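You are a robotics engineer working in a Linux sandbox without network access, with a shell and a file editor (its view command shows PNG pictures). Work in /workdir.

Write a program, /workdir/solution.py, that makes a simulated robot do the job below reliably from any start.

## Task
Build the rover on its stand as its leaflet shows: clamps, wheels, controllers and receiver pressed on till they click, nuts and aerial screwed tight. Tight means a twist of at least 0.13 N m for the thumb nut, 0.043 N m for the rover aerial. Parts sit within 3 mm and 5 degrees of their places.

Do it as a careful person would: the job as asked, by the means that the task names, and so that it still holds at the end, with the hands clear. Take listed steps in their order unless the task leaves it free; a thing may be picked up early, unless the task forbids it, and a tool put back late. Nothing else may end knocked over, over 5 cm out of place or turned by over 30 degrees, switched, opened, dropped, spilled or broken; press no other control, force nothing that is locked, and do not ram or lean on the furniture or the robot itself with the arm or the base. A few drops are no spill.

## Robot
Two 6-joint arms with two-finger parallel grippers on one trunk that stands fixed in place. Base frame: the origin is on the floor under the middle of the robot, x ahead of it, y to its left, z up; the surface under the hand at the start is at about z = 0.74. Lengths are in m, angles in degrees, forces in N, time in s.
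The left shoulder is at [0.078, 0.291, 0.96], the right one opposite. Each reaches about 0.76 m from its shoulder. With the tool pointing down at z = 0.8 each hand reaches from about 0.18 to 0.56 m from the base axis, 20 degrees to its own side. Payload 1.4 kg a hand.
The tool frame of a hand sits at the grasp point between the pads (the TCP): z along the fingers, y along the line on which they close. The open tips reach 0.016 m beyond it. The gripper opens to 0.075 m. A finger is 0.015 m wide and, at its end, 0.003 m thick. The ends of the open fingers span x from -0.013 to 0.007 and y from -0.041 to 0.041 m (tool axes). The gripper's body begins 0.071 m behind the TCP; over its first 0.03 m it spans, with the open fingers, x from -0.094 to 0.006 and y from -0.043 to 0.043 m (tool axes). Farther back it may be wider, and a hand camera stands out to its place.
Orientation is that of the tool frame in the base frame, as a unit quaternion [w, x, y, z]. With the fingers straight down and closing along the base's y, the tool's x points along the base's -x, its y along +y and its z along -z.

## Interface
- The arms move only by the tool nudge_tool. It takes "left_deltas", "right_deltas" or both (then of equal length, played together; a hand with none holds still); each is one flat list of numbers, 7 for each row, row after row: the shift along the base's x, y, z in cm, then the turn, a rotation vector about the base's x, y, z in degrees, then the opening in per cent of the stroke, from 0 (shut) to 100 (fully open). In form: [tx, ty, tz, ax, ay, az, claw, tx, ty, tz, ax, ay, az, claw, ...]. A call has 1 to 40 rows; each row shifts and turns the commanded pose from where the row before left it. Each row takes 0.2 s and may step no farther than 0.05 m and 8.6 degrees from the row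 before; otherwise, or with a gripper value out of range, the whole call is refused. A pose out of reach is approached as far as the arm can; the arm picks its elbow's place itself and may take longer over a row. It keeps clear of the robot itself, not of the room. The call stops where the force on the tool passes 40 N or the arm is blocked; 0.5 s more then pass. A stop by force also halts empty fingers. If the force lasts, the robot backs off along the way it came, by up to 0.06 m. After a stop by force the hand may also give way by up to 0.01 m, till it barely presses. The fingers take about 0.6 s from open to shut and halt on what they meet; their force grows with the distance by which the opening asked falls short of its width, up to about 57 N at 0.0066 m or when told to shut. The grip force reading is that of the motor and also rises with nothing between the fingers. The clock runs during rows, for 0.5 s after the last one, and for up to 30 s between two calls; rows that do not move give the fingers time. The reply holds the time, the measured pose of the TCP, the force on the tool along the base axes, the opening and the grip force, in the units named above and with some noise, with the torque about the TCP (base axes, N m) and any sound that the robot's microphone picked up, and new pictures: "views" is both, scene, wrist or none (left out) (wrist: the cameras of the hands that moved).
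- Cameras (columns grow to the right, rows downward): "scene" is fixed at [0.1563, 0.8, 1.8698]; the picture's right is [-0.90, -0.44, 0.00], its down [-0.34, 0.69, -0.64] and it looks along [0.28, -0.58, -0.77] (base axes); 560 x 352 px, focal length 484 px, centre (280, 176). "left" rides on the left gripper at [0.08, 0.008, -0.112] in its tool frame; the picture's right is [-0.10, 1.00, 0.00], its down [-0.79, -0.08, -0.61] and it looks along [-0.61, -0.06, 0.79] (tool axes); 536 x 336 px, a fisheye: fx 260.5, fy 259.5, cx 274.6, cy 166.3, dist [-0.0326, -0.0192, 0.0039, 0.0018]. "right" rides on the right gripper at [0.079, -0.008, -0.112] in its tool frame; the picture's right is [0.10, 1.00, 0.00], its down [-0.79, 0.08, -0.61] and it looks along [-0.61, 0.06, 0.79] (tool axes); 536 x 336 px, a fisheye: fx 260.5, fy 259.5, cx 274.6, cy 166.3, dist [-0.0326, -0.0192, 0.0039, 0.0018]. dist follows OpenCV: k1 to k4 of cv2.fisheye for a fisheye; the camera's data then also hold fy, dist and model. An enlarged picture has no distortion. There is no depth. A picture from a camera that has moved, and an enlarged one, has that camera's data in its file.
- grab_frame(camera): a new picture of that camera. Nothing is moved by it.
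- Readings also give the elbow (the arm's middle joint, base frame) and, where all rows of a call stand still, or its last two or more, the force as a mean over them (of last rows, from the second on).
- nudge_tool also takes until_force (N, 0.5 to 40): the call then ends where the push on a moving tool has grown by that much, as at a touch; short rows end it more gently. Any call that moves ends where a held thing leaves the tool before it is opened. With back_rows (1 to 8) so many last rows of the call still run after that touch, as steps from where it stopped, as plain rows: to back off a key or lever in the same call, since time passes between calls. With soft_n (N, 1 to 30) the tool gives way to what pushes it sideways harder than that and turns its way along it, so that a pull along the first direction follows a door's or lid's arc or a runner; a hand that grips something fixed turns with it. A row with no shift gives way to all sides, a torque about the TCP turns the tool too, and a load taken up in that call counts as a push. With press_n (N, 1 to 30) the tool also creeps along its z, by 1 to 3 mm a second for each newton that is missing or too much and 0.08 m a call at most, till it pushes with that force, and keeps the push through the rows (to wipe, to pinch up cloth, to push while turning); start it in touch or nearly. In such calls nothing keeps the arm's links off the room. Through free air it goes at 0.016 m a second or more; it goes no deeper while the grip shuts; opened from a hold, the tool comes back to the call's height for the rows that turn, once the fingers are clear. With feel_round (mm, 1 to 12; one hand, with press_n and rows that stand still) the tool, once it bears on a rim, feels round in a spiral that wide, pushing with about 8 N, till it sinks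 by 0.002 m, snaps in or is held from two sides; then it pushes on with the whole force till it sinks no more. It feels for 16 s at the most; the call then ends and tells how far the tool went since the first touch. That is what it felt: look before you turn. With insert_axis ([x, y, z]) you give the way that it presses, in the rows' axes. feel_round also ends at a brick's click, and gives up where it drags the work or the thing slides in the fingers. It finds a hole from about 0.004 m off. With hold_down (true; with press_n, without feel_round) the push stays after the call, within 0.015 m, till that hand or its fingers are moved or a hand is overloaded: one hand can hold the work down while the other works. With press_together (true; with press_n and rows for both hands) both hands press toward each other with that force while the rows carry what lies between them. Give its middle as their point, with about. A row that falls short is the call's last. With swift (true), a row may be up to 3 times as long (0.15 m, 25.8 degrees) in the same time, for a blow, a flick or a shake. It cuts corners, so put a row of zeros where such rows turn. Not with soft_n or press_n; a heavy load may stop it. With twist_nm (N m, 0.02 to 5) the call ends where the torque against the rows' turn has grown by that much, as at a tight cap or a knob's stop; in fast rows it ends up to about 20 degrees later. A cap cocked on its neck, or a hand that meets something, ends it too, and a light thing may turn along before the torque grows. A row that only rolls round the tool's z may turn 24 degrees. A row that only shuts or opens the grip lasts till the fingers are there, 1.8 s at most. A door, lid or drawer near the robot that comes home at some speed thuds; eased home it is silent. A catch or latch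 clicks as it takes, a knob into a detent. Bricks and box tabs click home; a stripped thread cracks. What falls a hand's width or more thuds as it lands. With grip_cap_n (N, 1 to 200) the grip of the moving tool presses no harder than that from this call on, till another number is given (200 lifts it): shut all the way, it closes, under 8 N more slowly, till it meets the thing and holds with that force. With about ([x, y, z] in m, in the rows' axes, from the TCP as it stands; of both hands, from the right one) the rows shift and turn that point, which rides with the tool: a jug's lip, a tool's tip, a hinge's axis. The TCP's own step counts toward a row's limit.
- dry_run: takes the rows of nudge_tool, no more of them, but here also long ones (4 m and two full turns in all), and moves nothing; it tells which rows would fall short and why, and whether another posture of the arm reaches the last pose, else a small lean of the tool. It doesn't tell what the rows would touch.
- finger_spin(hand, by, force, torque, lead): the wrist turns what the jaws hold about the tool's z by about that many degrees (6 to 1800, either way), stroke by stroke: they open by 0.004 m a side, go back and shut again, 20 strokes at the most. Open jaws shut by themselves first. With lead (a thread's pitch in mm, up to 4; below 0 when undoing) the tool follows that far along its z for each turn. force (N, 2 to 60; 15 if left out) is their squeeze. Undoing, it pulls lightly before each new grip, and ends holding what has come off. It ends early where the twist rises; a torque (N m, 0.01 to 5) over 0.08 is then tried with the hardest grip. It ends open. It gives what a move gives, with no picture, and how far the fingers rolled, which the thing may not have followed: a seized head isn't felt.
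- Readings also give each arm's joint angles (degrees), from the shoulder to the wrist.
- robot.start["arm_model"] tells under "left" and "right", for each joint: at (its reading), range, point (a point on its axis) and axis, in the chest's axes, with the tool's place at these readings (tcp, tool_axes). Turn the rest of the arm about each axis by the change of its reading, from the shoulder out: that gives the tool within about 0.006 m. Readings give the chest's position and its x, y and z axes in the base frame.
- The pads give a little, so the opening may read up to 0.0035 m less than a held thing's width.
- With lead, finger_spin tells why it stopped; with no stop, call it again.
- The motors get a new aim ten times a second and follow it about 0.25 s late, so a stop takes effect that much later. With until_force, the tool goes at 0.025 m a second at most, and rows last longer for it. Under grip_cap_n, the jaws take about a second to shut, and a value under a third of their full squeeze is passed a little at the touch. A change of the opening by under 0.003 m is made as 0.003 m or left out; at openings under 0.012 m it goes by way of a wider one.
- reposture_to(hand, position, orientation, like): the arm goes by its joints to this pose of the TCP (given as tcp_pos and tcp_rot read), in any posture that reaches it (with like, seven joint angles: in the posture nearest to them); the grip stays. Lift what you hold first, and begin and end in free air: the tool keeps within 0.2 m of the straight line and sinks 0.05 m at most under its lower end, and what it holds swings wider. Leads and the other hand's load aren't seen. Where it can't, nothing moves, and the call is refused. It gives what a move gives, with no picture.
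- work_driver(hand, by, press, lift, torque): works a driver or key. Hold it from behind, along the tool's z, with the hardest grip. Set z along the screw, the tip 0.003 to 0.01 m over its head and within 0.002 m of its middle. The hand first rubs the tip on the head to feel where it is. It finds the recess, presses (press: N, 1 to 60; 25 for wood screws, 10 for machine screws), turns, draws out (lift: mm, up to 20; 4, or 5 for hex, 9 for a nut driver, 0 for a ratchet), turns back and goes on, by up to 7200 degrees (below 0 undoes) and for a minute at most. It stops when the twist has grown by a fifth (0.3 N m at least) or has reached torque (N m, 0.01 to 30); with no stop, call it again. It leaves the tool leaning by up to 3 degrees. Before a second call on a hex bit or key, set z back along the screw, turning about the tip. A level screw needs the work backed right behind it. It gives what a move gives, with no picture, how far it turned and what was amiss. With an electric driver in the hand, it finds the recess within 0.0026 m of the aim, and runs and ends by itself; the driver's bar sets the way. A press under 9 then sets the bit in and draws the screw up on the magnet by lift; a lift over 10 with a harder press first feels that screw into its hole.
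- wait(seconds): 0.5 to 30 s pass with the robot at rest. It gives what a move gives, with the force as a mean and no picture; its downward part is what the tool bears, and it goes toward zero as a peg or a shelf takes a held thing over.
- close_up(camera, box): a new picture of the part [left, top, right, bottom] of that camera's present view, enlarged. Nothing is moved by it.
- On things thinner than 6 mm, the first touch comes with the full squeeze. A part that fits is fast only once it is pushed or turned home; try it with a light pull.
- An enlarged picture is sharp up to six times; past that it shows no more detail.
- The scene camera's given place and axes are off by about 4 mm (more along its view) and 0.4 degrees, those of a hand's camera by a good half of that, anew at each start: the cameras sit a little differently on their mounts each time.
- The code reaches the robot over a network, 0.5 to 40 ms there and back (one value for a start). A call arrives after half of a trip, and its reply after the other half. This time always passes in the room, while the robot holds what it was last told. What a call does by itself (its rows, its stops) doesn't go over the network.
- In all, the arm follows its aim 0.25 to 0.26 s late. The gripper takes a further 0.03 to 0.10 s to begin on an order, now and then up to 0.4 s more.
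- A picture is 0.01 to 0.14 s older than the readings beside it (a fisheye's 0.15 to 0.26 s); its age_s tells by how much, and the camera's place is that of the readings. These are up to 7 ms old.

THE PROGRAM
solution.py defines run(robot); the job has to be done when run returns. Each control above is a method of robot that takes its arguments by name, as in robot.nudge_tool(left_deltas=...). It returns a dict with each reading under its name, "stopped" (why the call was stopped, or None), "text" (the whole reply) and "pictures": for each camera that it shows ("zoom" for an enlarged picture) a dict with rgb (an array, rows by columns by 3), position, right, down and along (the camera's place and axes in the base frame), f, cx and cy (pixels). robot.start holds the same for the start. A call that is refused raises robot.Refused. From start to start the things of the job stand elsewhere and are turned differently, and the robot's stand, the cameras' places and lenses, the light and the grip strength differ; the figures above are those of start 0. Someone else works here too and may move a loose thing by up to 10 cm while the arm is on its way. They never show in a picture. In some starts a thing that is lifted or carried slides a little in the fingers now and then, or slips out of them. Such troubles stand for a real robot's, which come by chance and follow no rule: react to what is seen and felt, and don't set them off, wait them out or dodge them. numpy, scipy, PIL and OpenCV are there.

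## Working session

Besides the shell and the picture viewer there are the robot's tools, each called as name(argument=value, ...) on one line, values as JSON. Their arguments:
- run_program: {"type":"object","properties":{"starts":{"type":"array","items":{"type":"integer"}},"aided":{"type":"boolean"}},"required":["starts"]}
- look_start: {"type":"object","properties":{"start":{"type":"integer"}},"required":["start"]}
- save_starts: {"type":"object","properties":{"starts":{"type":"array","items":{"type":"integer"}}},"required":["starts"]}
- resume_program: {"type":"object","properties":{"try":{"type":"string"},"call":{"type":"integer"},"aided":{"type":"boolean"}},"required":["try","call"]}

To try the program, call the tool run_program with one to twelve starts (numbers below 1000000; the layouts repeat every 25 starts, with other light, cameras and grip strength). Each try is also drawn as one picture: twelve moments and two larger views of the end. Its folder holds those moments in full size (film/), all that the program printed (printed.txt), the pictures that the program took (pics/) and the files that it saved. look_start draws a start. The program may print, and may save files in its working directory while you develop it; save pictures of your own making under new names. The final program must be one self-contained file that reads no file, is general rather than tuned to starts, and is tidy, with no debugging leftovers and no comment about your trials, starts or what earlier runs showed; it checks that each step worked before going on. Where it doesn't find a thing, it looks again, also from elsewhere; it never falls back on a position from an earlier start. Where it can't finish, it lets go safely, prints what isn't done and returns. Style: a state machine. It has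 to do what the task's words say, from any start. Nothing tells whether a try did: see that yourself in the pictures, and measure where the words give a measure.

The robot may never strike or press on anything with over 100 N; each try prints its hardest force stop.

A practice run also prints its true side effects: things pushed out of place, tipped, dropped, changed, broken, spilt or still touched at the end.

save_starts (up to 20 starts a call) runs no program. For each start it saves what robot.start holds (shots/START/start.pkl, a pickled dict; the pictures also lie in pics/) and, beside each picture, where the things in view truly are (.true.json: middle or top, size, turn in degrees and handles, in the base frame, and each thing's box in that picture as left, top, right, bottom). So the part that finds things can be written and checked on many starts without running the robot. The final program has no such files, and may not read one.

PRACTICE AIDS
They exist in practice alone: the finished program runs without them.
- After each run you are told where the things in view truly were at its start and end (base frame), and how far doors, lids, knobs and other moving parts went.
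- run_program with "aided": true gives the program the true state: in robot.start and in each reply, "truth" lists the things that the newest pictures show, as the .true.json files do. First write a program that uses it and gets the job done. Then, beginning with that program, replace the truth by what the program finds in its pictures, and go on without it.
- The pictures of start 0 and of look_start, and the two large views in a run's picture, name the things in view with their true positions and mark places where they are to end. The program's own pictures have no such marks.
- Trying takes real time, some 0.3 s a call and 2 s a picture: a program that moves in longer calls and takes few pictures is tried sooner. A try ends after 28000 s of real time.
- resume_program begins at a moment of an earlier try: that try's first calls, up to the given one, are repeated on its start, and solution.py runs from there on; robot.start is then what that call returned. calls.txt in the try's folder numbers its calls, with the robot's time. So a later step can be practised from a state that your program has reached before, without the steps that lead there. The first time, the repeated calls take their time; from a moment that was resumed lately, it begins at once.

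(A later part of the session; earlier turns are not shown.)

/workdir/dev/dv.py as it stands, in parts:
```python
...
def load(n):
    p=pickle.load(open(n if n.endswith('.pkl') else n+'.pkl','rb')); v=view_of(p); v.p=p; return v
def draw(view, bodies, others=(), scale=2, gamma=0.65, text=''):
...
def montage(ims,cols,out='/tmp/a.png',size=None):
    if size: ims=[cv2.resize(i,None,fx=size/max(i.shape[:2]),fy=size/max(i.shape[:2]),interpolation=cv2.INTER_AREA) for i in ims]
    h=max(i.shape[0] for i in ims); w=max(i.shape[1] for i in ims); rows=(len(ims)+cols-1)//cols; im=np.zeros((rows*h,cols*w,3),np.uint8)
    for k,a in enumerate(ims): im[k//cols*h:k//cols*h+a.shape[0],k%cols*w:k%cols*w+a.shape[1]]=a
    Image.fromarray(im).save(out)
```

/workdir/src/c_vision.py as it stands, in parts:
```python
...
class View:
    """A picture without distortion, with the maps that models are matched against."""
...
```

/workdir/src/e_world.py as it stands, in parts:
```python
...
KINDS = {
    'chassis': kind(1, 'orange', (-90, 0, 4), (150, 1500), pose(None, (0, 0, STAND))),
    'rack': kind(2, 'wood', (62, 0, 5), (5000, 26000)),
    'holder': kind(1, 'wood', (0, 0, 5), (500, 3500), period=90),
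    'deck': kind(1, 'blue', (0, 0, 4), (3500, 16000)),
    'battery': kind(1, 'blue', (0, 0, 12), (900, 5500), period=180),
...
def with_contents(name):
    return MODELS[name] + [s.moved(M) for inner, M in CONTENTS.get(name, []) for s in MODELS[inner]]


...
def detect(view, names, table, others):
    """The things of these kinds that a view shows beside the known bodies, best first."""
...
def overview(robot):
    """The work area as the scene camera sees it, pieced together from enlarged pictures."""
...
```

```bash
cd /workdir; cat src/d_arms.py src/e_world.py; cat solution.py; cat dev/dv.py
```

```text
from c_vision import *  #dev


# ---------------------------------------------------------------- the arms and their calibration

STROKE = 0.075
PLAY = 0.11
FRICTION_LAG = np.array([0.1, 0.1, 0.1, 0.3, 0.3, 2.0])
STIFFNESS = np.array([2.8, 2.8, 2.8, 0.7, 0.7, 0.7])


class Trouble(Exception):
    """A step did not come off as planned."""


def steps_between(A, B, length, angle):
    """Poses on the straight way from A to B, at most that many metres and degrees apart."""
    way, turn = B[:3, 3] - A[:3, 3], turn_vector(B[:3, :3] @ A[:3, :3].T)
    n = int(max(np.linalg.norm(way) / length, np.linalg.norm(turn) / angle)) + 1
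    return [pose(turn_matrix(turn * k / n) @ A[:3, :3], A[:3, 3] + way * k / n) for k in range(1, n + 1)]


def gap(A, B):
    """The turn (degrees) and the shift (millimetres) from A to B, along the base's axes."""
    return np.r_[turn_vector(B[:3, :3] @ A[:3, :3].T), (B[:3, 3] - A[:3, 3]) / MM]


def beyond(M, x):
    """The pose whose gap from M is x."""
    return pose(turn_matrix(x[:3]) @ M[:3, :3], M[:3, 3] + x[3:] * MM)


class Arm:
    """One arm. 'read' and 'aim' are poses as the robot counts them; all others are true poses."""

    def __init__(self, hand, robot):
        self.hand, self.robot = hand, robot
        self.errors, self.play, self.yaw = np.zeros(12), 0.0, None
        self.claw, self.load, self.sounds = 100.0, None, []
        self.lens = {k: robot.start['pictures'][hand][k] for k in ('f', 'cx', 'cy')}
        self.update(robot.start)
        self.aim, self.other = self.read, None
        self.mount = inv(self.read) @ camera_pose(robot.start['pictures'][hand])

    def update(self, reply):
        w, x, y, z = reply[self.hand + '_tcp_rot']
        self.read = pose(Rotation.from_quat([x, y, z, w]).as_matrix(), reply[self.hand + '_tcp_pos'])
        self.q = np.delete(np.array(reply[self.hand + '_joint angles'], float), 2)
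        self.width = reply[self.hand + '_grip_width']
        self.force = np.array(reply.get(self.hand + '_mean force', reply[self.hand + '_wrist_force']), float)
        self.torque = np.array(reply[self.hand + '_torque'], float)
        yaw = inverse(self.hand, self.read)[0]
        self.play = float(np.clip(self.play - (yaw - (self.yaw or yaw)), -PLAY, PLAY))
        self.yaw = yaw

    def offsets(self, play=None):
        return self.errors[:6] + np.r_[self.play if play is None else play, np.zeros(5)]

    def correction(self, q, play=None):
        """What turns a pose as it is read at the joint angles q into the true one."""
        return forward(self.hand, q + self.offsets(play)) @ inv(forward(self.hand, q))

    @property
    def pose(self):
        return self.correction(self.q) @ self.read

    def as_read(self, M):
        return forward(self.hand, inverse(self.hand, M) - self.offsets())

    def room(self, M):
        """How many degrees the joints keep from their ends at a pose, or at a stack of poses; below 0 is out of reach."""
        q = inverse(self.hand, M)
        read = q - self.offsets()
        return np.minimum(np.minimum(read - LOW, HIGH - read).min(-1), q[..., 2] - LOW[2])

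    def send(self, aims, still=0, **options):
        """Plays aims as rows, then stands still; returns why the call was stopped, if it was."""
        rows = []
        for M in aims:
            for step in steps_between(self.aim, M, 0.048, 8.4):
                x = gap(self.aim, step)
                rows.append([*(x[3:] / 10), *x[:3], self.claw])
                self.aim = step
        rows += [[0, 0, 0, 0, 0, 0, self.claw]] * still
        for i in range(0, len(rows), 40):
            deltas = {self.hand + '_deltas': [float(v) for row in rows[i:i + 40] for v in row]}
            self.reply = self.robot.nudge_tool(**deltas, **options)
            self.update(self.reply)
            self.sounds.append(str(self.reply.get('sound') or ''))
            if self.reply['stopped']:
                self.other.update(self.reply)
                self.aim, self.other.aim = self.read, self.other.read
                return self.reply['stopped']
        return None

    def follow(self, poses, still=0, **options):
        stopped = self.send([self.as_read(M) for M in poses], still, **options)
        if stopped:
            raise Trouble(f'the {self.hand} arm {stopped}')

    def line(self, M, step=0.02, still=1):
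        self.follow(steps_between(self.pose, M, step, 300 * step), still)

    def settle(self, M, slack=(0.6, 0.6, 0.6, 0.5, 0.5, 0.8), tries=6):
        """Works the tool against the joints' friction until it rests within slack of M; returns what is left."""
        for _ in range(tries):
            miss = gap(self.pose, M)
            if (np.abs(miss) < slack).all():
                break
            lead, sign = gap(self.read, self.aim), np.sign(miss)
            lead = np.where(np.abs(miss) > 0.6 * np.asarray(slack), sign * np.maximum(sign * lead, FRICTION_LAG),
                            lead - miss)
            if self.send([beyond(self.as_read(M), lead)], 1):
                break
        return gap(self.pose, M)

    def pushing(self, M, force, point=None, twist=0.0):
        """The aim that makes the soft joints, held at M, press with force (N) at point and twist about the vertical."""
        q = inverse(self.hand, M)
        motions = joint_motions(self.hand, q, pose(None, M[:3, 3] if point is None else point))
        torques = motions[3:].T @ np.asarray(force, float) * MM * 180 / np.pi + motions[2] * twist
        return forward(self.hand, q - self.offsets() + torques / STIFFNESS)

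    def open_to(self, width, still=2, **options):
        self.claw = float(np.clip(100 * width / STROKE, 0, 100))
        return self.send([], still, **options)

    def look(self, centre, radius):
        """An enlarged picture of the ball of that radius round a point."""
        p = move(inv(self.pose @ self.mount @ small_pose(self.errors[6:])), np.asarray(centre, float))
        angle, half = np.arctan2(np.hypot(p[0], p[1]), p[2]), self.lens['f'] * np.arctan(radius / np.linalg.norm(p))
        uv = self.lens['f'] * angle * (1 - 0.04 * angle ** 2) * p[:2] / (np.hypot(p[0], p[1]) + 1e-9)
        half = np.clip(half, 42, 166)
        uv = np.clip(uv + (self.lens['cx'], self.lens['cy']), half, np.array([536, 336]) - half)
        reply = self.robot.close_up(camera=self.hand, box=[int(v) for v in (*(uv - half), *(uv + half))])
        view = view_of(reply['pictures']['zoom'])
        view.arm, view.q, view.play, view.read, view.width = self, self.q, self.play, view.pose, self.width
        view.tool = inv(view.read @ small_pose(self.errors[6:])) @ self.read
        view.pose = self.camera(view)
        return view

    def camera(self, view):
        return self.correction(view.q, view.play) @ view.read @ small_pose(self.errors[6:])


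class Calibration:
    """The chassis' place, and the joint offsets and camera mounts of both arms, from all sights of the chassis."""

    def __init__(self, arms, chassis, sigmas):
        self.arms, self.start, self.pose, self.sights = arms, chassis, chassis, []
        self.x, self.mean = np.zeros(28), np.zeros(28)
        self.prior = np.diag(np.r_[sigmas, [1.5, 1.5, 2, 2.5, 2.5, 4, 0.25, 0.25, 0.25, 2, 2, 3] * 2] ** -2.0)
        self.covariance = np.linalg.inv(self.prior)

    def part(self, arm):
        first = 4 + 12 * self.arms.index(arm)
        return slice(first, first + 12)

    def set_mount(self, arm, numbers, covariance):
        where = slice(self.part(arm).start + 6, self.part(arm).stop)
        self.x[where] = self.mean[where] = numbers
        self.prior[where, where] = np.linalg.inv(covariance)
        self.solve()

    def slopes(self, view, frame):
        """How a thing at frame seems to move in the view for each number, and the noise that no number explains."""
        arm, camera = view.arm, view.arm.camera(view)
        J = np.zeros((6, 28))
        J[:, self.part(arm)] = -np.c_[joint_motions(arm.hand, view.q + arm.offsets(view.play), frame),
                                      carry_over(inv(frame) @ camera)]
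        loose = 0.1 * J[:, self.part(arm).start]
        return J, np.outer(loose, loose) + doubt([0.06, 0.06, 0.06, 0.3, 0.3, 0.3], inv(frame) @ camera @ view.tool)

    def doubt(self, view, frame, on_chassis):
        """The covariance of the place of a thing at frame, as the view shows it."""
        J, noise = self.slopes(view, frame)
        if on_chassis:
            J[:, :4] = carry_over(inv(frame) @ self.pose)[:, 2:]
        return J @ self.covariance @ J.T + noise

    def add(self, view, fit):
        sight = SimpleNamespace(arm=view.arm, q=view.q, play=view.play, read=view.read, tool=view.tool, pose=fit.pose,
                                covariance=np.linalg.inv(fit.information + 1e-3 * np.eye(6)))
        self.sights = self.sights[:16] + self.sights[16:][-30:] + [sight]
        for _ in range(3 if len(self.sights) < 16 else 1):
            self.solve()

    def solve(self):
        information, pull = self.prior.copy(), self.prior @ (self.mean - self.x)
        for sight in self.sights:
            J, noise = self.slopes(sight, self.pose)
            J[2:, :4] = np.eye(4)
            miss = six_numbers(inv(self.pose) @ sight.arm.camera(sight) @ sight.pose)
            noise = noise + sight.covariance
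            odd = miss @ np.linalg.solve(noise + J @ self.covariance @ J.T, miss)
            weight = np.linalg.inv(noise) / max(1.0, odd / 15)
            information += J.T @ weight @ J
            pull += J.T @ weight @ miss
        self.covariance = np.linalg.inv(information)
        self.x += self.covariance @ pull
        self.pose = self.start @ small_pose(np.r_[0, 0, self.x[:4]])
        for arm in self.arms:
            arm.errors = self.x[self.part(arm)].copy()
from d_arms import *  #dev


# ---------------------------------------------------------------- finding things on the table

def kind(count, paint, spot, area, rest=np.eye(4), period=360):
    """How many there are; their telling paint, its middle (mm) and its area (mm2); how they lie; their symmetry."""
    return SimpleNamespace(count=count, paint=paint, spot=np.array(spot) * MM, area=area, rest=rest, period=period)


KINDS = {
    'chassis': kind(1, 'orange', (-90, 0, 4), (150, 1500), pose(None, (0, 0, STAND))),
    'rack': kind(2, 'wood', (62, 0, 5), (5000, 26000)),
    'holder': kind(1, 'wood', (0, 0, 5), (500, 3500), period=90),
    'deck': kind(1, 'blue', (0, 0, 4), (3500, 16000)),
    'battery': kind(1, 'blue', (0, 0, 12), (900, 5500), period=180),
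    'clamp': kind(2, 'orange', (0, 0, 3), (250, 2400), pose(rx(90), (0, 0, 7.85 * MM))),
    'motor': kind(4, 'red', (0, 0, -14.6), (50, 600), pose(ry(90), (0, 0, 9.9 * MM))),
    'nut': kind(2, 'red', (0, 0, 7), (120, 900), period=10),
    'controller': kind(2, 'red', (0, 0, 5), (60, 1500), period=180),
    'receiver': kind(1, 'dark', (0, 0, 7), (200, 2000)),
    'wheel': kind(4, 'black', (0, 0, 0), (700, 5000), pose(rx(-90), (0, 0, 27.3 * MM)), 180),
    'aerial': kind(1, 'black', (0, 0, 30), (300, 2500), pose(ry(90), (0, 0, 6 * MM))),
}
WORK_AREA = np.array([[0.22, -0.78], [0.84, 0.56]])


def surface(solids, spacing=2.5 * MM):
    """Points along all edges of the solids, and more sparsely over their ends."""
    points = []
    for s in solids:
        ends = list(s.corners[s.edges[:, :2]])
        for ring in np.split(s.corners, 2):
            lines = [(ring[0], ring[1], ring[3], ring[2])] if len(ring) == 4 else []
            for a, b, c, d in lines:
                n = int(np.linalg.norm(b - a) / (3 * spacing)) + 2
                ends += list(zip(np.linspace(a, b, n)[1:-1], np.linspace(c, d, n)[1:-1]))
        points += [np.linspace(a, b, int(np.linalg.norm(b - a) / spacing) + 2) for a, b in ends]
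    points = np.vstack(points)
    return points[np.unique(np.round(points / (0.5 * spacing)), axis=0, return_index=True)[1]]


SURFACES = {name: surface(solids) for name, solids in MODELS.items()}


class Thing:
    """A thing that lies loose, or rides on a parent: the chassis or an arm."""

    def __init__(self, name, M, merit=0.0):
        self.name, self.local, self.parent, self.merit = name, M, None, merit

    @property
    def pose(self):
        return self.local if self.parent is None else self.parent.pose @ self.local

    @property
    def solids(self):
        return MODELS[self.name]

    def put(self, M, parent=None):
        self.parent, self.local = parent, M if parent is None else inv(parent.pose) @ M


def with_contents(name):
    return MODELS[name] + [s.moved(M) for inner, M in CONTENTS.get(name, []) for s in MODELS[inner]]


def within_reach(point):
    near = min(np.linalg.norm(point[:2] - shoulder(hand)[:2]) for hand in SIDE) < 0.78
    return near and (point[:2] > WORK_AREA[0]).all() and (point[:2] < WORK_AREA[1]).all()


def blobs(view, name, table, others):
    """The places on the table of the patches that have a kind's paint and size and belong to nothing known."""
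    sort = KINDS[name]
    height = table + move(sort.rest, sort.spot)[2]
    mask = (view.paints()[PAINTS.index(sort.paint)] > 0.5).astype(np.uint8)
    for solids, M in others:
        for s in solids:
            corners = move(M, s.corners)
            if corners[:, 2].min() > 0.01:
                cv2.fillConvexPoly(mask, cv2.convexHull(np.round(view.pixel(corners)).astype(np.int32)), 0)
    scale = view.f * MM / np.linalg.norm(view.ground(view.size / 2, height) - view.pose[:3, 3])
    mask = cv2.morphologyEx(mask, cv2.MORPH_CLOSE, np.ones((int(2 * scale) * 2 + 1,) * 2, np.uint8))
    if sort.paint in ('dark', 'black'):
        mask = cv2.morphologyEx(mask, cv2.MORPH_OPEN, np.ones((int(2 * scale) * 2 + 1,) * 2, np.uint8))
    _, _, stats, middles = cv2.connectedComponentsWithStats(mask)
    for pixels, uv in zip(stats[1:, 4], middles[1:]):
        point, right, below = view.ground(uv + [(0, 0), (1, 0), (0, 1)], height)
        area = pixels * abs(np.cross(right - point, below - point)[2]) / MM ** 2
        if sort.area[0] < area < sort.area[1] and within_reach(point):
            yield point


def recognise(view, name, point, others):
    """The best pose of a kind of thing that lies with its telling patch at point, and the merit of the fit."""
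    sort, solids, back = KINDS[name], with_contents(name), inv(view.pose)
    size = np.linalg.norm(SURFACES[name] - sort.spot, axis=1).max()
    scale = view.f / move(back, point)[2]
    reach = (0.007 + 0.2 * size) * scale
    view = view.crop(view.pixel(move(back, point)), reach + (size + 0.03) * scale)
    cell, finds = int(np.clip(round(size * scale / 20), 1, 4)), []
    for yaw in np.arange(0, sort.period, 10 if size > 0.05 else 15):
        M = pose(rz(yaw)) @ sort.rest
        M[:3, 3] = point - M[:3, :3] @ sort.spot
        edges, faces = outline(view, solids, back @ M, others, 100), patches(view, solids, back @ M, others, 70)
        if len(edges[0]) >= 12:
            step, score = slide(view, back @ M, edges, faces, cell, reach)
            M[:3, 3] += view.ground(view.pixel(move(back, point)) + step, point[2]) - point
            finds.append((score, M))
    best = (0.0, np.eye(4))
    for _, M in sorted(finds, key=lambda f: -f[0])[:3]:
        level = inv(M) @ pose(None, M[:3, 3])
        fit = snap(view, solids, back @ M, back @ M, doubt([0.5, 0.5, 8, 6, 6, 0.5], level), others,
                   (3 * cell + 2, 2 * cell + 2, cell + 2, 3, 3, 2, 2))
        merit = fit.found * paint_match(view, solids, fit.pose, others)
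        best = max(best, (merit, view.pose @ fit.pose), key=lambda b: b[0])
    return best


def detect(view, names, table, others):
    """The things of these kinds that a view shows beside the known bodies, best first."""
    finds = [(*recognise(view, name, point, others), name) for name in names for point in blobs(view, name, table, others)]
    things = []
    for merit, M, name in sorted(finds, key=lambda f: -f[0]):
        if merit > 0.2 and all(np.linalg.norm(M[:2, 3] - t.pose[:2, 3]) > 0.022 for t in things):
            things.append(Thing(name, M, merit))
    return things


def overview(robot):
    """The work area as the scene camera sees it, pieced together from enlarged pictures."""
    whole = view_of(robot.start['pictures']['scene'])
    corners = np.array([(x, y, TABLE) for x in WORK_AREA[:, 0] for y in WORK_AREA[:, 1]])
    corners = move(inv(whole.pose), corners)
    uv = whole.pixel(corners)
    low, high = np.maximum(uv.min(0), 0).astype(int), np.minimum(uv.max(0), whole.size).astype(int)
    zoom = corners[:, 2].mean() / whole.f / (0.9 * MM)
    tile, area = (whole.size / zoom).astype(int), cv2.convexHull(uv.astype(np.float32))
    centre = (whole.centre - low) * zoom
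    size = tuple(int(v) for v in (high - low) * zoom)
    rgb = np.zeros(size[::-1] + (3,), np.uint8)
    starts = [np.linspace(a, b - t, int((b - a - t) / (t - 4)) + 2).astype(int) for a, b, t in zip(low, high, tile)]
    for corner in itertools.product(*starts):
        frame = (corner + tile * np.array([(0, 0), (1, 0), (1, 1), (0, 1)])).astype(np.float32)
        if cv2.intersectConvexConvex(area, frame)[0] > 0.05 * np.prod(tile):
            picture = robot.close_up(camera='scene', box=[int(v) for v in (*frame[0], *frame[2])])['pictures']['zoom']
            k = whole.f * zoom / picture['f']
            warp = np.array([[k, 0, centre[0] - k * picture['cx']], [0, k, centre[1] - k * picture['cy']]])
            cv2.warpAffine(np.ascontiguousarray(picture['rgb']), warp, size, rgb, borderMode=cv2.BORDER_TRANSPARENT)
    return View(rgb, whole.f * zoom, centre, whole.pose)
import sys,pickle; sys.path.insert(0,'/workdir/src')
from e_world import *
def run(robot):
    arms=[Arm(h,robot) for h in SIDE]; arms[0].other,arms[1].other=arms[1],arms[0]
    for a in arms:
        q0=inverse(a.hand,a.read); q1=np.array([0,-50,110,85,90,0.])
        print(a.send([forward(a.hand,q0+(q1-q0)*t) for t in np.linspace(0,1,12)[1:]],2), a.q, a.read[:3,3], a.reply['t'])
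    v=overview(robot); pickle.dump((v.rgb,v.f,v.centre,v.pose),open('overview.pkl','wb')); print(v.size)
import sys,os,pickle,glob,time,json
sys.path.insert(0,'/workdir/src')
from c_vision import *
from PIL import Image
np.set_printoptions(precision=2,suppress=True,linewidth=200)
def load(n):
    p=pickle.load(open(n if n.endswith('.pkl') else n+'.pkl','rb')); v=view_of(p); v.p=p; return v
def draw(view, bodies, others=(), scale=2, gamma=0.65, text=''):
    im = cv2.resize((255 * (view.rgb / 255.) ** gamma).astype(np.uint8), None, fx=scale, fy=scale, interpolation=cv2.INTER_CUBIC)
    for i, (solids, M) in enumerate(bodies):
        if not any(s.seen for s in solids): continue
        pts = outline(view, solids, M, [b for j, b in enumerate(bodies) if j != i] + list(others), 600)[0]
        for u in (view.pixel(move(M, pts)) + 0.5) * scale - 0.5:
            cv2.circle(im, (int(u[0] * 16), int(u[1] * 16)), 8*scale, [(0, 255, 0), (255, 0, 255), (0, 255, 255)][i % 3], -1, cv2.LINE_AA, 4)
    im=np.ascontiguousarray(im[::-1, ::-1]) if im.shape[0] == im.shape[1] else im
    cv2.putText(im,text,(5,16*scale),0,0.5*scale,(255,255,0),scale)
    return im
def montage(ims,cols,out='/tmp/a.png',size=None):
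    if size: ims=[cv2.resize(i,None,fx=size/max(i.shape[:2]),fy=size/max(i.shape[:2]),interpolation=cv2.INTER_AREA) for i in ims]
    h=max(i.shape[0] for i in ims); w=max(i.shape[1] for i in ims); rows=(len(ims)+cols-1)//cols; im=np.zeros((rows*h,cols*w,3),np.uint8)
    for k,a in enumerate(ims): im[k//cols*h:k//cols*h+a.shape[0],k%cols*w:k%cols*w+a.shape[1]]=a
    Image.fromarray(im).save(out)
```

```bash
cd /workdir; cat > dev/det.py <<'EOF'
from dv import *
from e_world import *
def mosaic(n,run='010'):
    rgb,f,c,P=pickle.load(open(glob.glob(f'/workdir/runs/{run}_start{n}/overview.pkl')[0],'rb')); return View(rgb,f,c,P)
if __name__=='__main__':
    v=mosaic(int(sys.argv[1])); print(v.size,v.grey)
    Image.fromarray((255*(v.rgb/255.)**0.7).astype(np.uint8)).save('/tmp/a.png')
EOF
cd dev; python det.py 3; cat ../shots/3/pics/000_scene.true.json | head -c 1500
```

```text
[1334 1019] [167. 174. 174.]
{"time_s": 0.0, "things": [{"name": "gear motor", "centre": [0.349, 0.1, 0.75], "size": [0.02, 0.02, 0.057], "yaw": 85.0, "tilt": 90, "foot_top_z": [0.74, 0.76], "box": [297, 224, 310, 241]}, {"name": "gear motor", "centre": [0.387, -0.129, 0.75], "size": [0.02, 0.02, 0.057], "yaw": 82.0, "tilt": 90, "foot_top_z": [0.74, 0.76], "box": [316, 177, 322, 187]}, {"name": "gear motor", "centre": [0.531, 0.198, 0.75], "size": [0.02, 0.02, 0.057], "yaw": 92.0, "tilt": 90, "foot_top_z": [0.74, 0.76], "box": [219, 228, 233, 245]}, {"name": "gear motor", "centre": [0.47, -0.152, 0.75], "size": [0.02, 0.02, 0.057], "yaw": 60.0, "tilt": 90, "foot_top_z": [0.74, 0.76], "box": [288, 167, 295, 174]}, {"name": "rover battery", "centre": [0.444, -0.048, 0.749], "size": [0.035, 0.07, 0.019], "yaw": -179.0, "tilt": 0, "foot_top_z": [0.74, 0.759], "box": [282, 186, 297, 201]}, {"name": "rover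 deck", "centre": [0.492, -0.45, 0.747], "size": [0.052, 0.176, 0.015], "yaw": -154.0, "tilt": 0, "foot_top_z": [0.74, 0.755], "box": [317, 116, 334, 134]}, {"name": "rover wheel", "centre": [0.617, 0.195, 0.772], "size": [0.055, 0.055, 0.02], "yaw": 136.0, "tilt": 90, "foot_top_z": [0.745, 0.8], "box": [186, 211, 208, 229]}, {"name": "rover wheel", "centre": [0.483, -0.232, 0.772], "size": [0.055, 0.055, 0.02], "yaw": 104.0, "tilt": 90, "foot_top_z": [0.745, 0.8]}, {"name": "rover wheel", "centre": [0.597, 0.243, 0.772], "size": [0.055, 0.055, 0.02], "yaw": 136.0, "tilt": 90, "foot_top_z": [0.745, 0.8], "box
```

View /tmp/a.png

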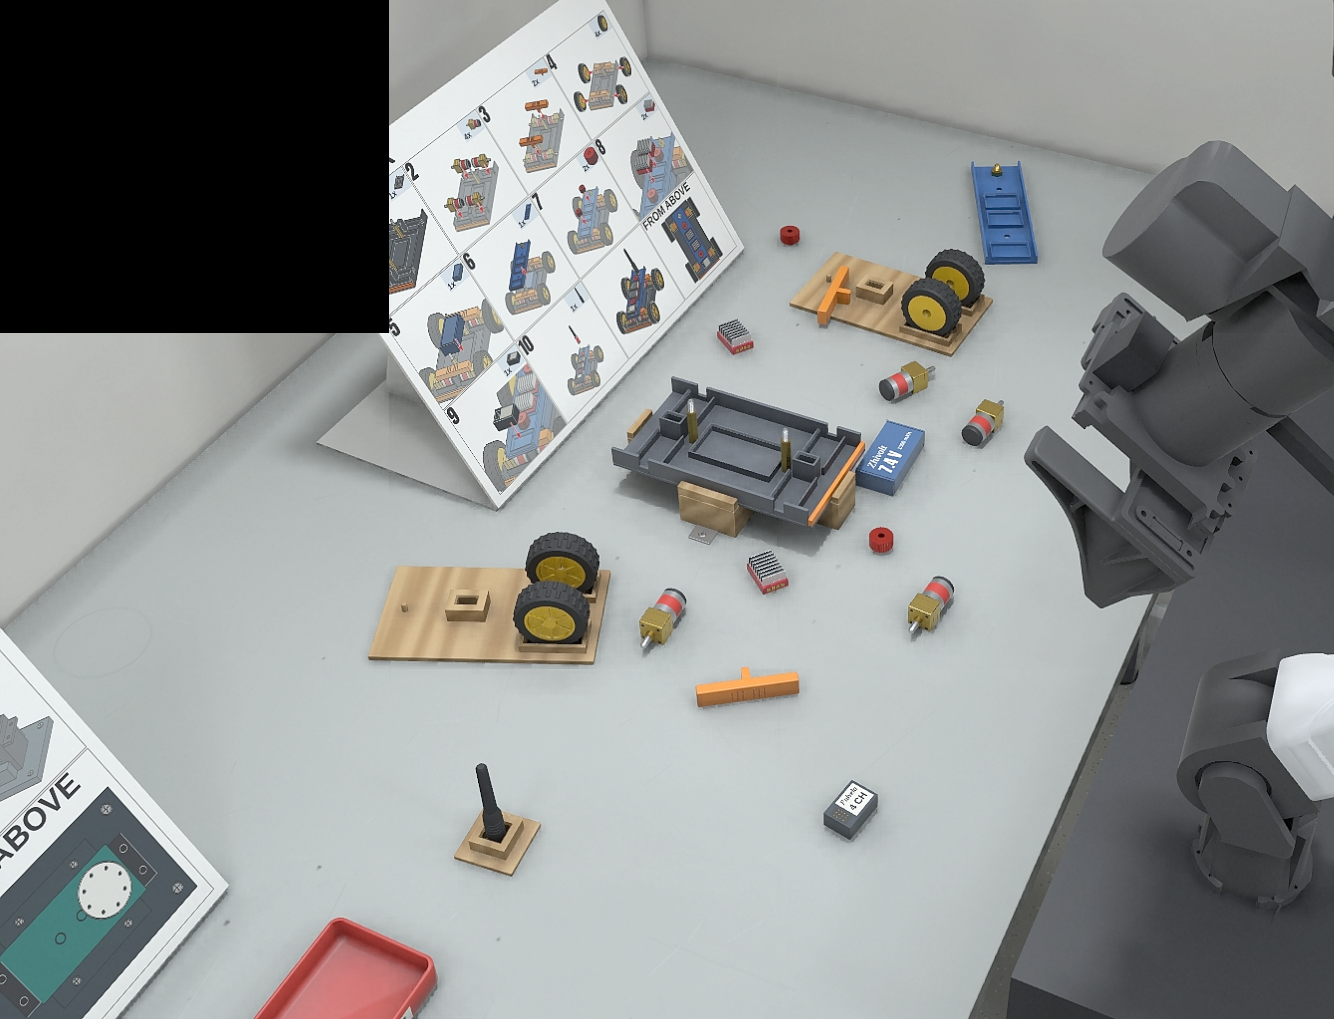

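```bash
cd /workdir; cat > dev/det.py <<'EOF'
from dv import *
from e_world import *
def mosaic(n,run='0*'):
    rgb,f,c,P=pickle.load(open(sorted(glob.glob(f'/workdir/runs/{run}_start{n}/overview.pkl'))[-1],'rb')); return View(rgb,f,c,P)
def survey(v):
    things=[]
    for names in (['chassis'],['rack'],['holder','deck','battery','clamp','motor','nut','controller','receiver']):
        t0=time.time()
        others=[(with_contents(t.name),inv(v.pose)@t.pose) for t in things]
        new=detect(v,names,TABLE,others)
        print(names,round(time.time()-t0,1),[(t.name,round(t.merit,2)) for t in new])
        for n in names: things+=[t for t in new if t.name==n][:KINDS[n].count]
    return things
if __name__=='__main__':
    ims=[]
    for n in sys.argv[1:]:
        v=mosaic(int(n)); print(n,v.size,v.grey)
        things=survey(v)
        ims.append(draw(v,[(with_contents(t.name),inv(v.pose)@t.pose) for t in things],scale=1))
    montage(ims,2 if len(ims)>1 else 1)
EOF
cd dev; python det.py 3
```

```text
3 [1334 1019] [167. 174. 174.]
['chassis'] 1.0 [('chassis', 0.64)]
['rack'] 0.5 [('rack', 0.66), ('rack', 0.51)]
['holder', 'deck', 'battery', 'clamp', 'motor', 'nut', 'controller', 'receiver'] 4.1 [('clamp', 0.97), ('receiver', 0.83), ('motor', 0.82), ('motor', 0.8), ('motor', 0.8), ('deck', 0.69), ('nut', 0.68), ('motor', 0.66), ('battery', 0.66), ('nut', 0.66), ('controller', 0.59), ('holder', 0.59), ('controller', 0.47), ('receiver', 0.3), ('receiver', 0.28), ('receiver', 0.25), ('receiver', 0.25), ('receiver', 0.24), ('receiver', 0.23), ('nut', 0.2)]
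```

View /tmp/a.png

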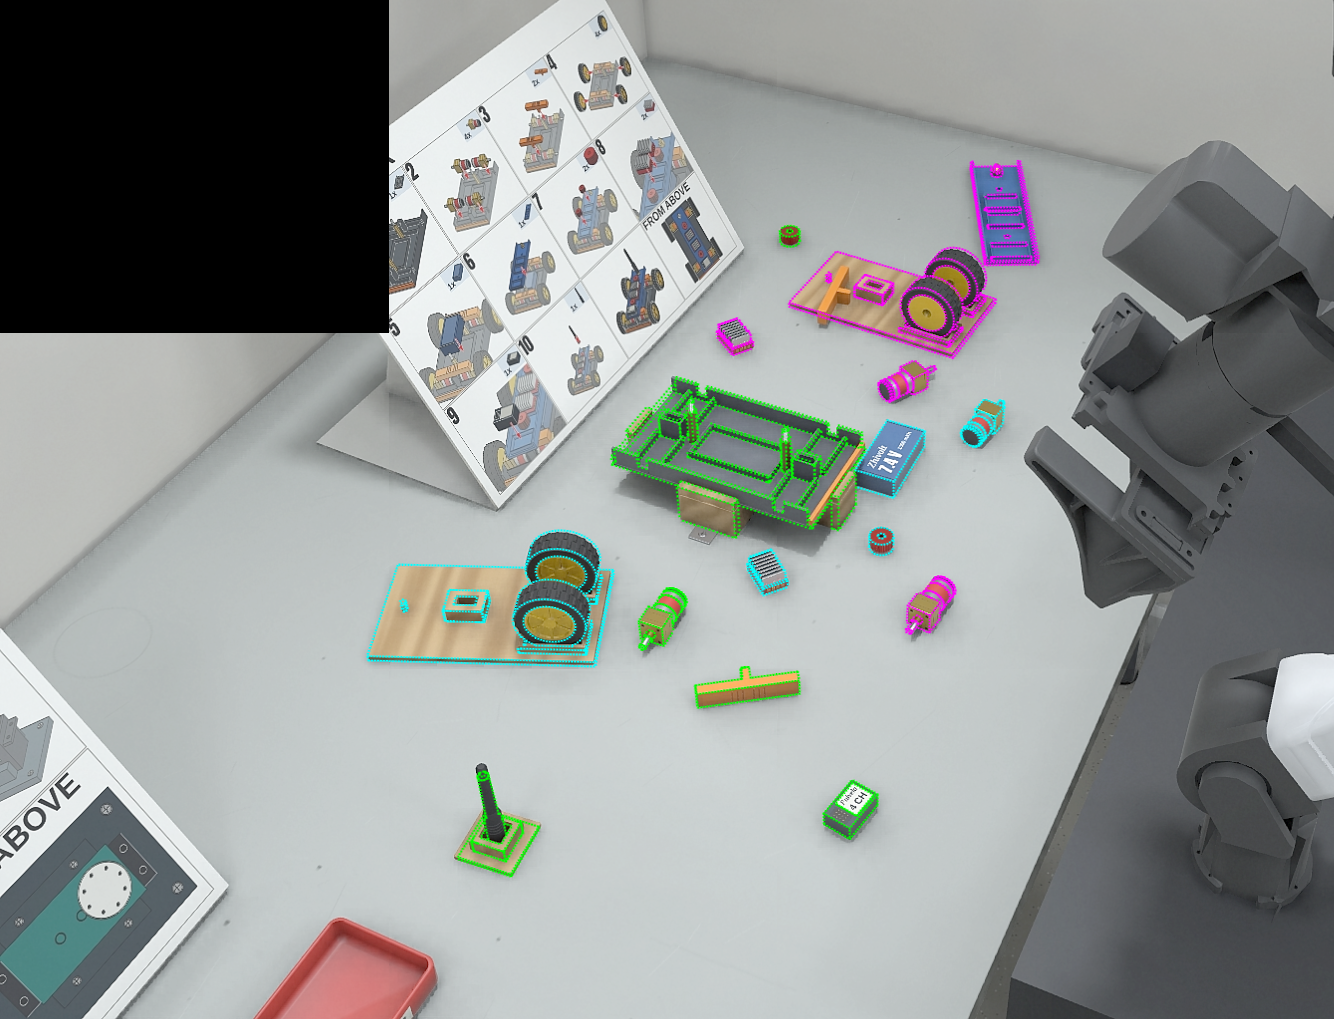

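```bash
cd /workdir/dev; python - <<'EOF'
import re
s=open('../src/e_world.py').read()
s=s.replace("if corners[:, 2].min() > 0.01:","if corners[:, 2].min() > 0.01 and (s.paint != 'wood' or sort.paint != 'orange'):")
open('../src/e_world.py','w').write(s)
EOF
python det.py 4 5 8 9; python -c "
from PIL import Image
im=Image.open('/tmp/a.png'); print(im.size); im.resize((im.size[0]*3//4,im.size[1]*3//4),Image.LANCZOS).save('/tmp/a.png')"
```

```text
4 [1214 1055] [146. 150. 151.]
['chassis'] 1.5 [('chassis', 0.66)]
['rack'] 0.6 [('rack', 0.65), ('rack', 0.51)]
['holder', 'deck', 'battery', 'clamp', 'motor', 'nut', 'controller', 'receiver'] 4.7 [('clamp', 0.89), ('motor', 0.8), ('deck', 0.79), ('motor', 0.77), ('clamp', 0.75), ('motor', 0.75), ('receiver', 0.75), ('battery', 0.73), ('motor', 0.73), ('clamp', 0.59), ('holder', 0.59), ('nut', 0.57), ('nut', 0.57), ('controller', 0.53), ('controller', 0.46), ('receiver', 0.26), ('receiver', 0.23), ('receiver', 0.22), ('controller', 0.21), ('receiver', 0.21)]
5 [1373  987] [176. 177. 174.]
['chassis'] 1.3 [('chassis', 0.73)]
['rack'] 0.5 [('rack', 0.67), ('rack', 0.65)]
['holder', 'deck', 'battery', 'clamp', 'motor', 'nut', 'controller', 'receiver'] 4.0 [('clamp', 0.94), ('clamp', 0.92), ('motor', 0.84), ('battery', 0.84), ('deck', 0.83), ('motor', 0.8), ('motor', 0.8), ('motor', 0.77), ('receiver', 0.71), ('controller', 0.7), ('clamp', 0.67), ('nut', 0.6), ('nut', 0.59), ('controller', 0.58), ('holder', 0.46), ('receiver', 0.32), ('receiver', 0.29), ('receiver', 0.28), ('receiver', 0.25)]
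8 [1249 1000] [177. 165. 156.]
['chassis'] 1.6 [('chassis', 0.76)]
['rack'] 0.5 [('rack', 0.64), ('rack', 0.63)]
['holder', 'deck', 'battery', 'clamp', 'motor', 'nut', 'controller', 'receiver'] 3.9 [('clamp', 0.93), ('clamp', 0.92), ('motor', 0.83), ('motor', 0.79), ('nut', 0.79), ('motor', 0.78), ('deck', 0.76), ('motor', 0.72), ('receiver', 0.71), ('battery', 0.67), ('nut', 0.64), ('holder', 0.56), ('controller', 0.49), ('controller', 0.44), ('receiver', 0.38), ('receiver', 0.28), ('nut', 0.25)]
9 [1502 1135] [170. 175. 168.]
['chassis'] 2.1 [('chassis', 0.7)]
['rack'] 0.5 [('rack', 0.69), ('rack', 0.6)]
['holder', 'deck', 'battery', 'clamp', 'motor', 'nut', 'controller', 'receiver'] 3.8 [('clamp', 0.86), ('motor', 0.84), ('clamp', 0.84), ('deck', 0.81), ('battery', 0.79), ('motor', 0.78), ('motor', 0.76), ('motor', 0.72), ('nut', 0.69), ('receiver', 0.68), ('nut', 0.63), ('holder', 0.59), ('controller', 0.55), ('receiver', 0.4), ('controller', 0.39), ('clamp', 0.37), ('clamp', 0.36), ('receiver', 0.29)]
(3004, 2270)
```

View /tmp/a.png

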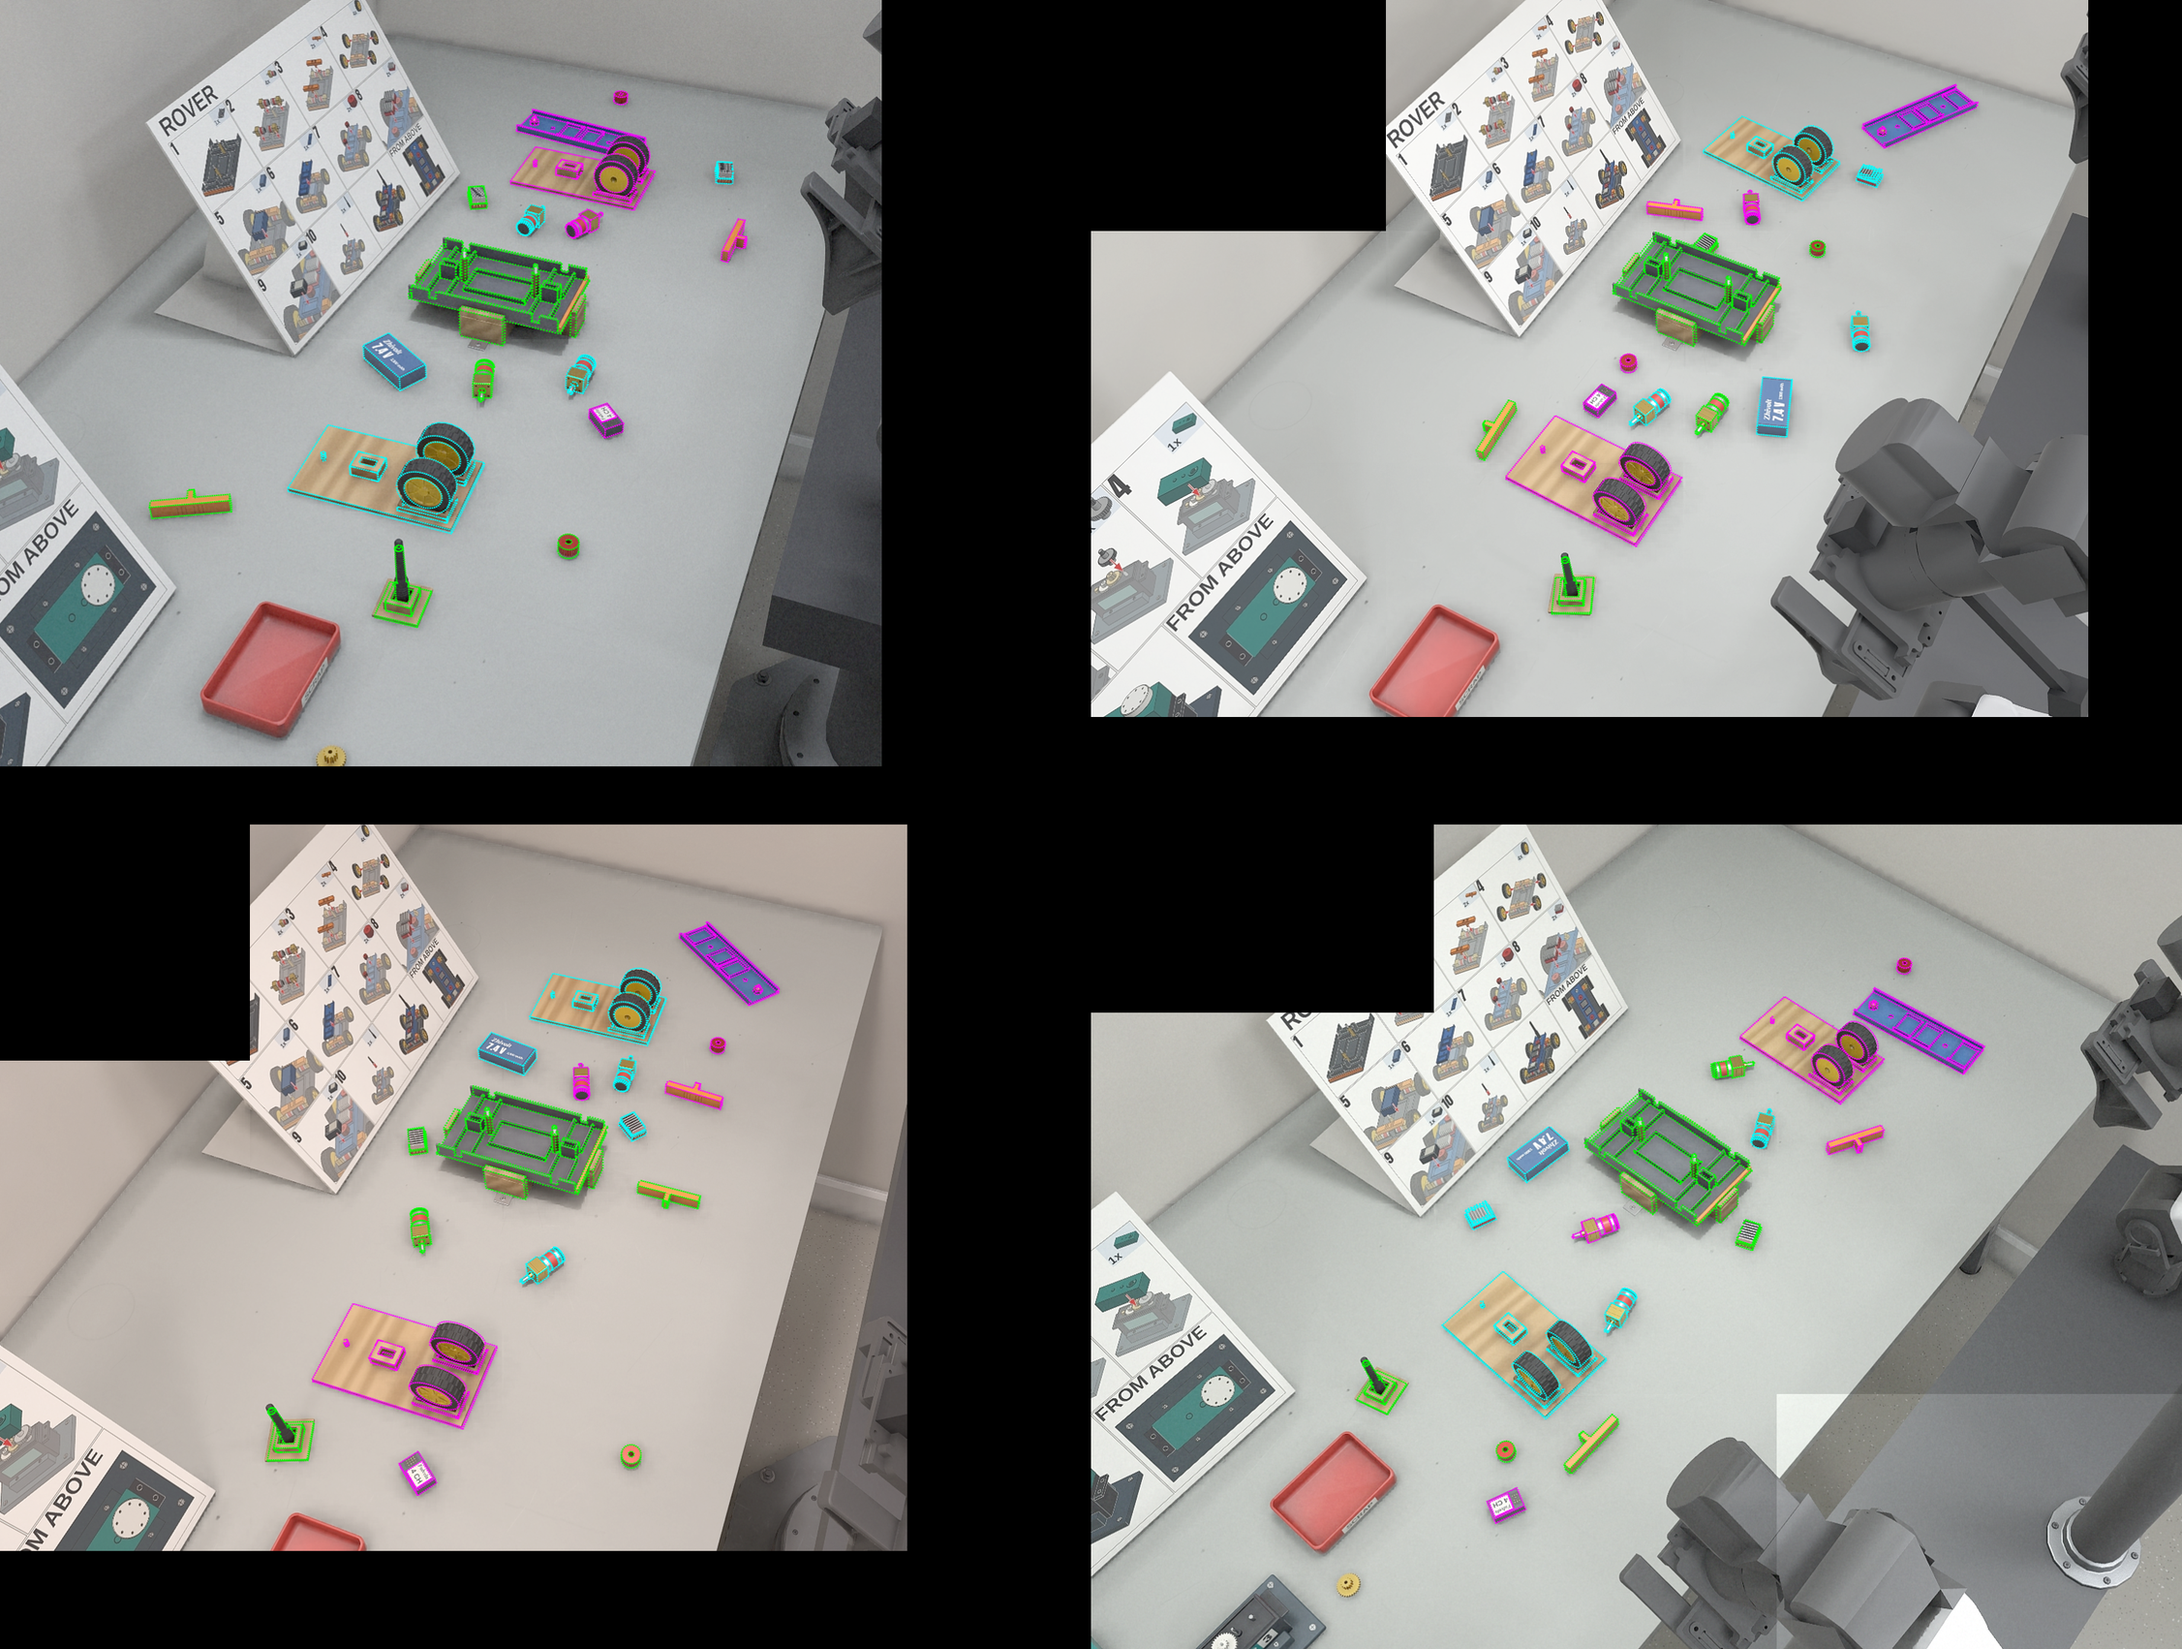

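```bash
cd /workdir; ls runs/010_start3 runs/009_start1 | head -40; cat runs/010_start3/calls.txt | cut -c1-150 | head; cat dev/ex.py | head -60; ls runs/007_start1; du -sh runs; df -h . | tail -1; nproc; free -m
```

```text
runs/009_start1:
calls.txt
film
film.png
log.pkl
pics
printed.txt
solution.py

runs/010_start3:
calls.txt
film
film.png
overview.pkl
pics
printed.txt
solution.py
1 3.1 s nudge_tool
2 6.3 s nudge_tool
3 6.3 s close_up
4 6.3 s close_up
5 6.3 s close_up
6 6.4 s close_up
7 6.4 s close_up
8 6.4 s close_up
9 6.5 s close_up
10 6.5 s close_up
import os, time, pickle
from kin import *
from PIL import Image
np.set_printoptions(precision=2,suppress=True,linewidth=200)
def campose(p): return T(np.array([p['right'],p['down'],p['along']],float).T,p['position'])
class Ex:
    def __init__(s,robot,cmd=None):
        s.robot=robot; s.r=robot.start; s.cmd=cmd or {h:pose(s.r,h) for h in SG}; s.claw={h:100 for h in SG}
        d=pickle.load(open('/workdir/shots/0/start.pkl','rb'))
        s.mount={h:inv(pose(d,h))@campose(d['pictures'][h]) for h in SG}
        s.scene=robot.start.get('pictures',{}).get('scene')
    def rows(s,h,M,step=3,turn=6):
        C=s.cmd[h]; d=(M[:3,3]-C[:3,3])*100; w=rotvec(M[:3,:3]@C[:3,:3].T)
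        n=int(max(1,np.ceil(np.linalg.norm(d)/step),np.ceil(np.linalg.norm(w)/turn)))
        s.cmd[h]=M
        return [float(x) for x in (list(d/n)+list(w/n)+[s.claw[h]])]*n
    def jrows(s,h,M,zmin=0):
        q0=ik(h,s.cmd[h])[0]; q1=ik(h,M)[0]; C=s.cmd[h]
        z0,z1=C[2,3],M[2,3]
        for n in range(1,41):
            path=[fk(h,q0+(q1-q0)*t) for t in np.linspace(0,1,n+1)]; path[0]=C; path[-1]=M
            for i in range(1,n): path[i][2,3]=max(path[i][2,3],z0+(z1-z0)*i/n)
            rows=[list((b[:3,3]-a[:3,3])*100)+list(rotvec(b[:3,:3]@a[:3,:3].T))+[s.claw[h]] for a,b in zip(path,path[1:])]
            A=np.array(rows)
            if np.linalg.norm(A[:,:3],axis=1).max()<4.5 and np.linalg.norm(A[:,3:6],axis=1).max()<8.4: break
        s.cmd[h]=M
        return [float(x) for x in A.ravel()]
    def go(s,h,M,claw=None,still=0,step=4,turn=8,quiet=False,joint=False,**k):
        if claw is not None: s.claw[h]=claw
        q,m,jm=ik(h,M)
        if m<0 or jm<0: print('!!reach',h,m,jm,q)
        rows=(s.jrows(h,M) if joint else s.rows(h,M,step,turn))+[0,0,0,0,0,0,s.claw[h]]*still
        r=s.robot.nudge_tool(**{h+'_deltas':rows},**k)
        s.r=r; P=pose(r,h)
        if r['stopped']: s.cmd[h]=P; quiet=False
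        if np.linalg.norm(P[:3,3]-M[:3,3])>0.01: quiet=False
        if not quiet: print(h[0],'t',r['t'],'err',(P[:3,3]-M[:3,3])*1000,rotvec(P[:3,:3]@M[:3,:3].T),'F',r[h+'_wrist_force'],r[h+'_torque'],'g',r[h+'_grip_width'],r[h+'_finger_force'],r['stopped'],r.get('sound',''))
        return r
    def zoom(s,name,h,P,rad):
        if h=='scene':
            c=s.scene; x=inv(campose(c))@np.r_[P,1]; u=c['f']*x[:2]/x[2]+(c['cx'],c['cy']); w=max(rad*c['f']/x[2],29); box=[u[0]-w*1.59,u[1]-w,u[0]+w*1.59,u[1]+w]; W,H=560,352
        else:
            x=(inv(pose(s.r,h)@s.mount[h])@np.r_[P,1])[:3]; th=np.arccos(x[2]/np.linalg.norm(x))
            u=260*th*(1-0.0326*th**2-0.0192*th**4)*x[:2]/np.linalg.norm(x[:2])+(274.6,166.3); w=260*rad/np.linalg.norm(x); box=[u[0]-w,u[1]-w,u[0]+w,u[1]+w]; W,H=536,336
        box=[int(np.clip(b,0,m)) for b,m in zip(box,(W,H,W,H))]
        p=s.robot.close_up(camera=h,box=box)['pictures']['zoom']
        p=dict(p); p['box']=box; p['cam']=h
        if h!='scene': p['tool']=pose(s.r,h); p['q']=joints(s.r,h); p['width']=s.r[h+'_grip_width']
        pickle.dump(p,open(name+'.pkl','wb'))
        return p
    def view(s,h,P,yaw,lean,at=(0.01,0,0.045),side=0):
        R=tool(yaw,lean,side); M=T(R,np.array(P)-R@at)
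        q,m,jm=ik(h,M)
        if m<0.003 or jm<1: print('skip',h,P,yaw,lean,round(m,3),q); return False
        s.go(h,M,still=2,quiet=True,joint=True); return True
cal00.pkl
cal01.pkl
cal02.pkl
cal03.pkl
cal04.pkl
cal05.pkl
cal06.pkl
cal07.pkl
cal08.pkl
cal09.pkl
cal10.pkl
cal11.pkl
cal12.pkl
cal13.pkl
cal14.pkl
cal15.pkl
cal16.pkl
cal17.pkl
calls.txt
film
film.png
pics
printed.txt
sc_ch.pkl
scene.pkl
solution.py
tile0.pkl
tile1.pkl
tile2.pkl
tile3.pkl
345M	runs
/dev/vda        252G  1.8G   80G   3% /
2
               total        used        free      shared  buff/cache   available
Mem:            3984         239        3824          13          88        3744
Swap:              0           0           0
```

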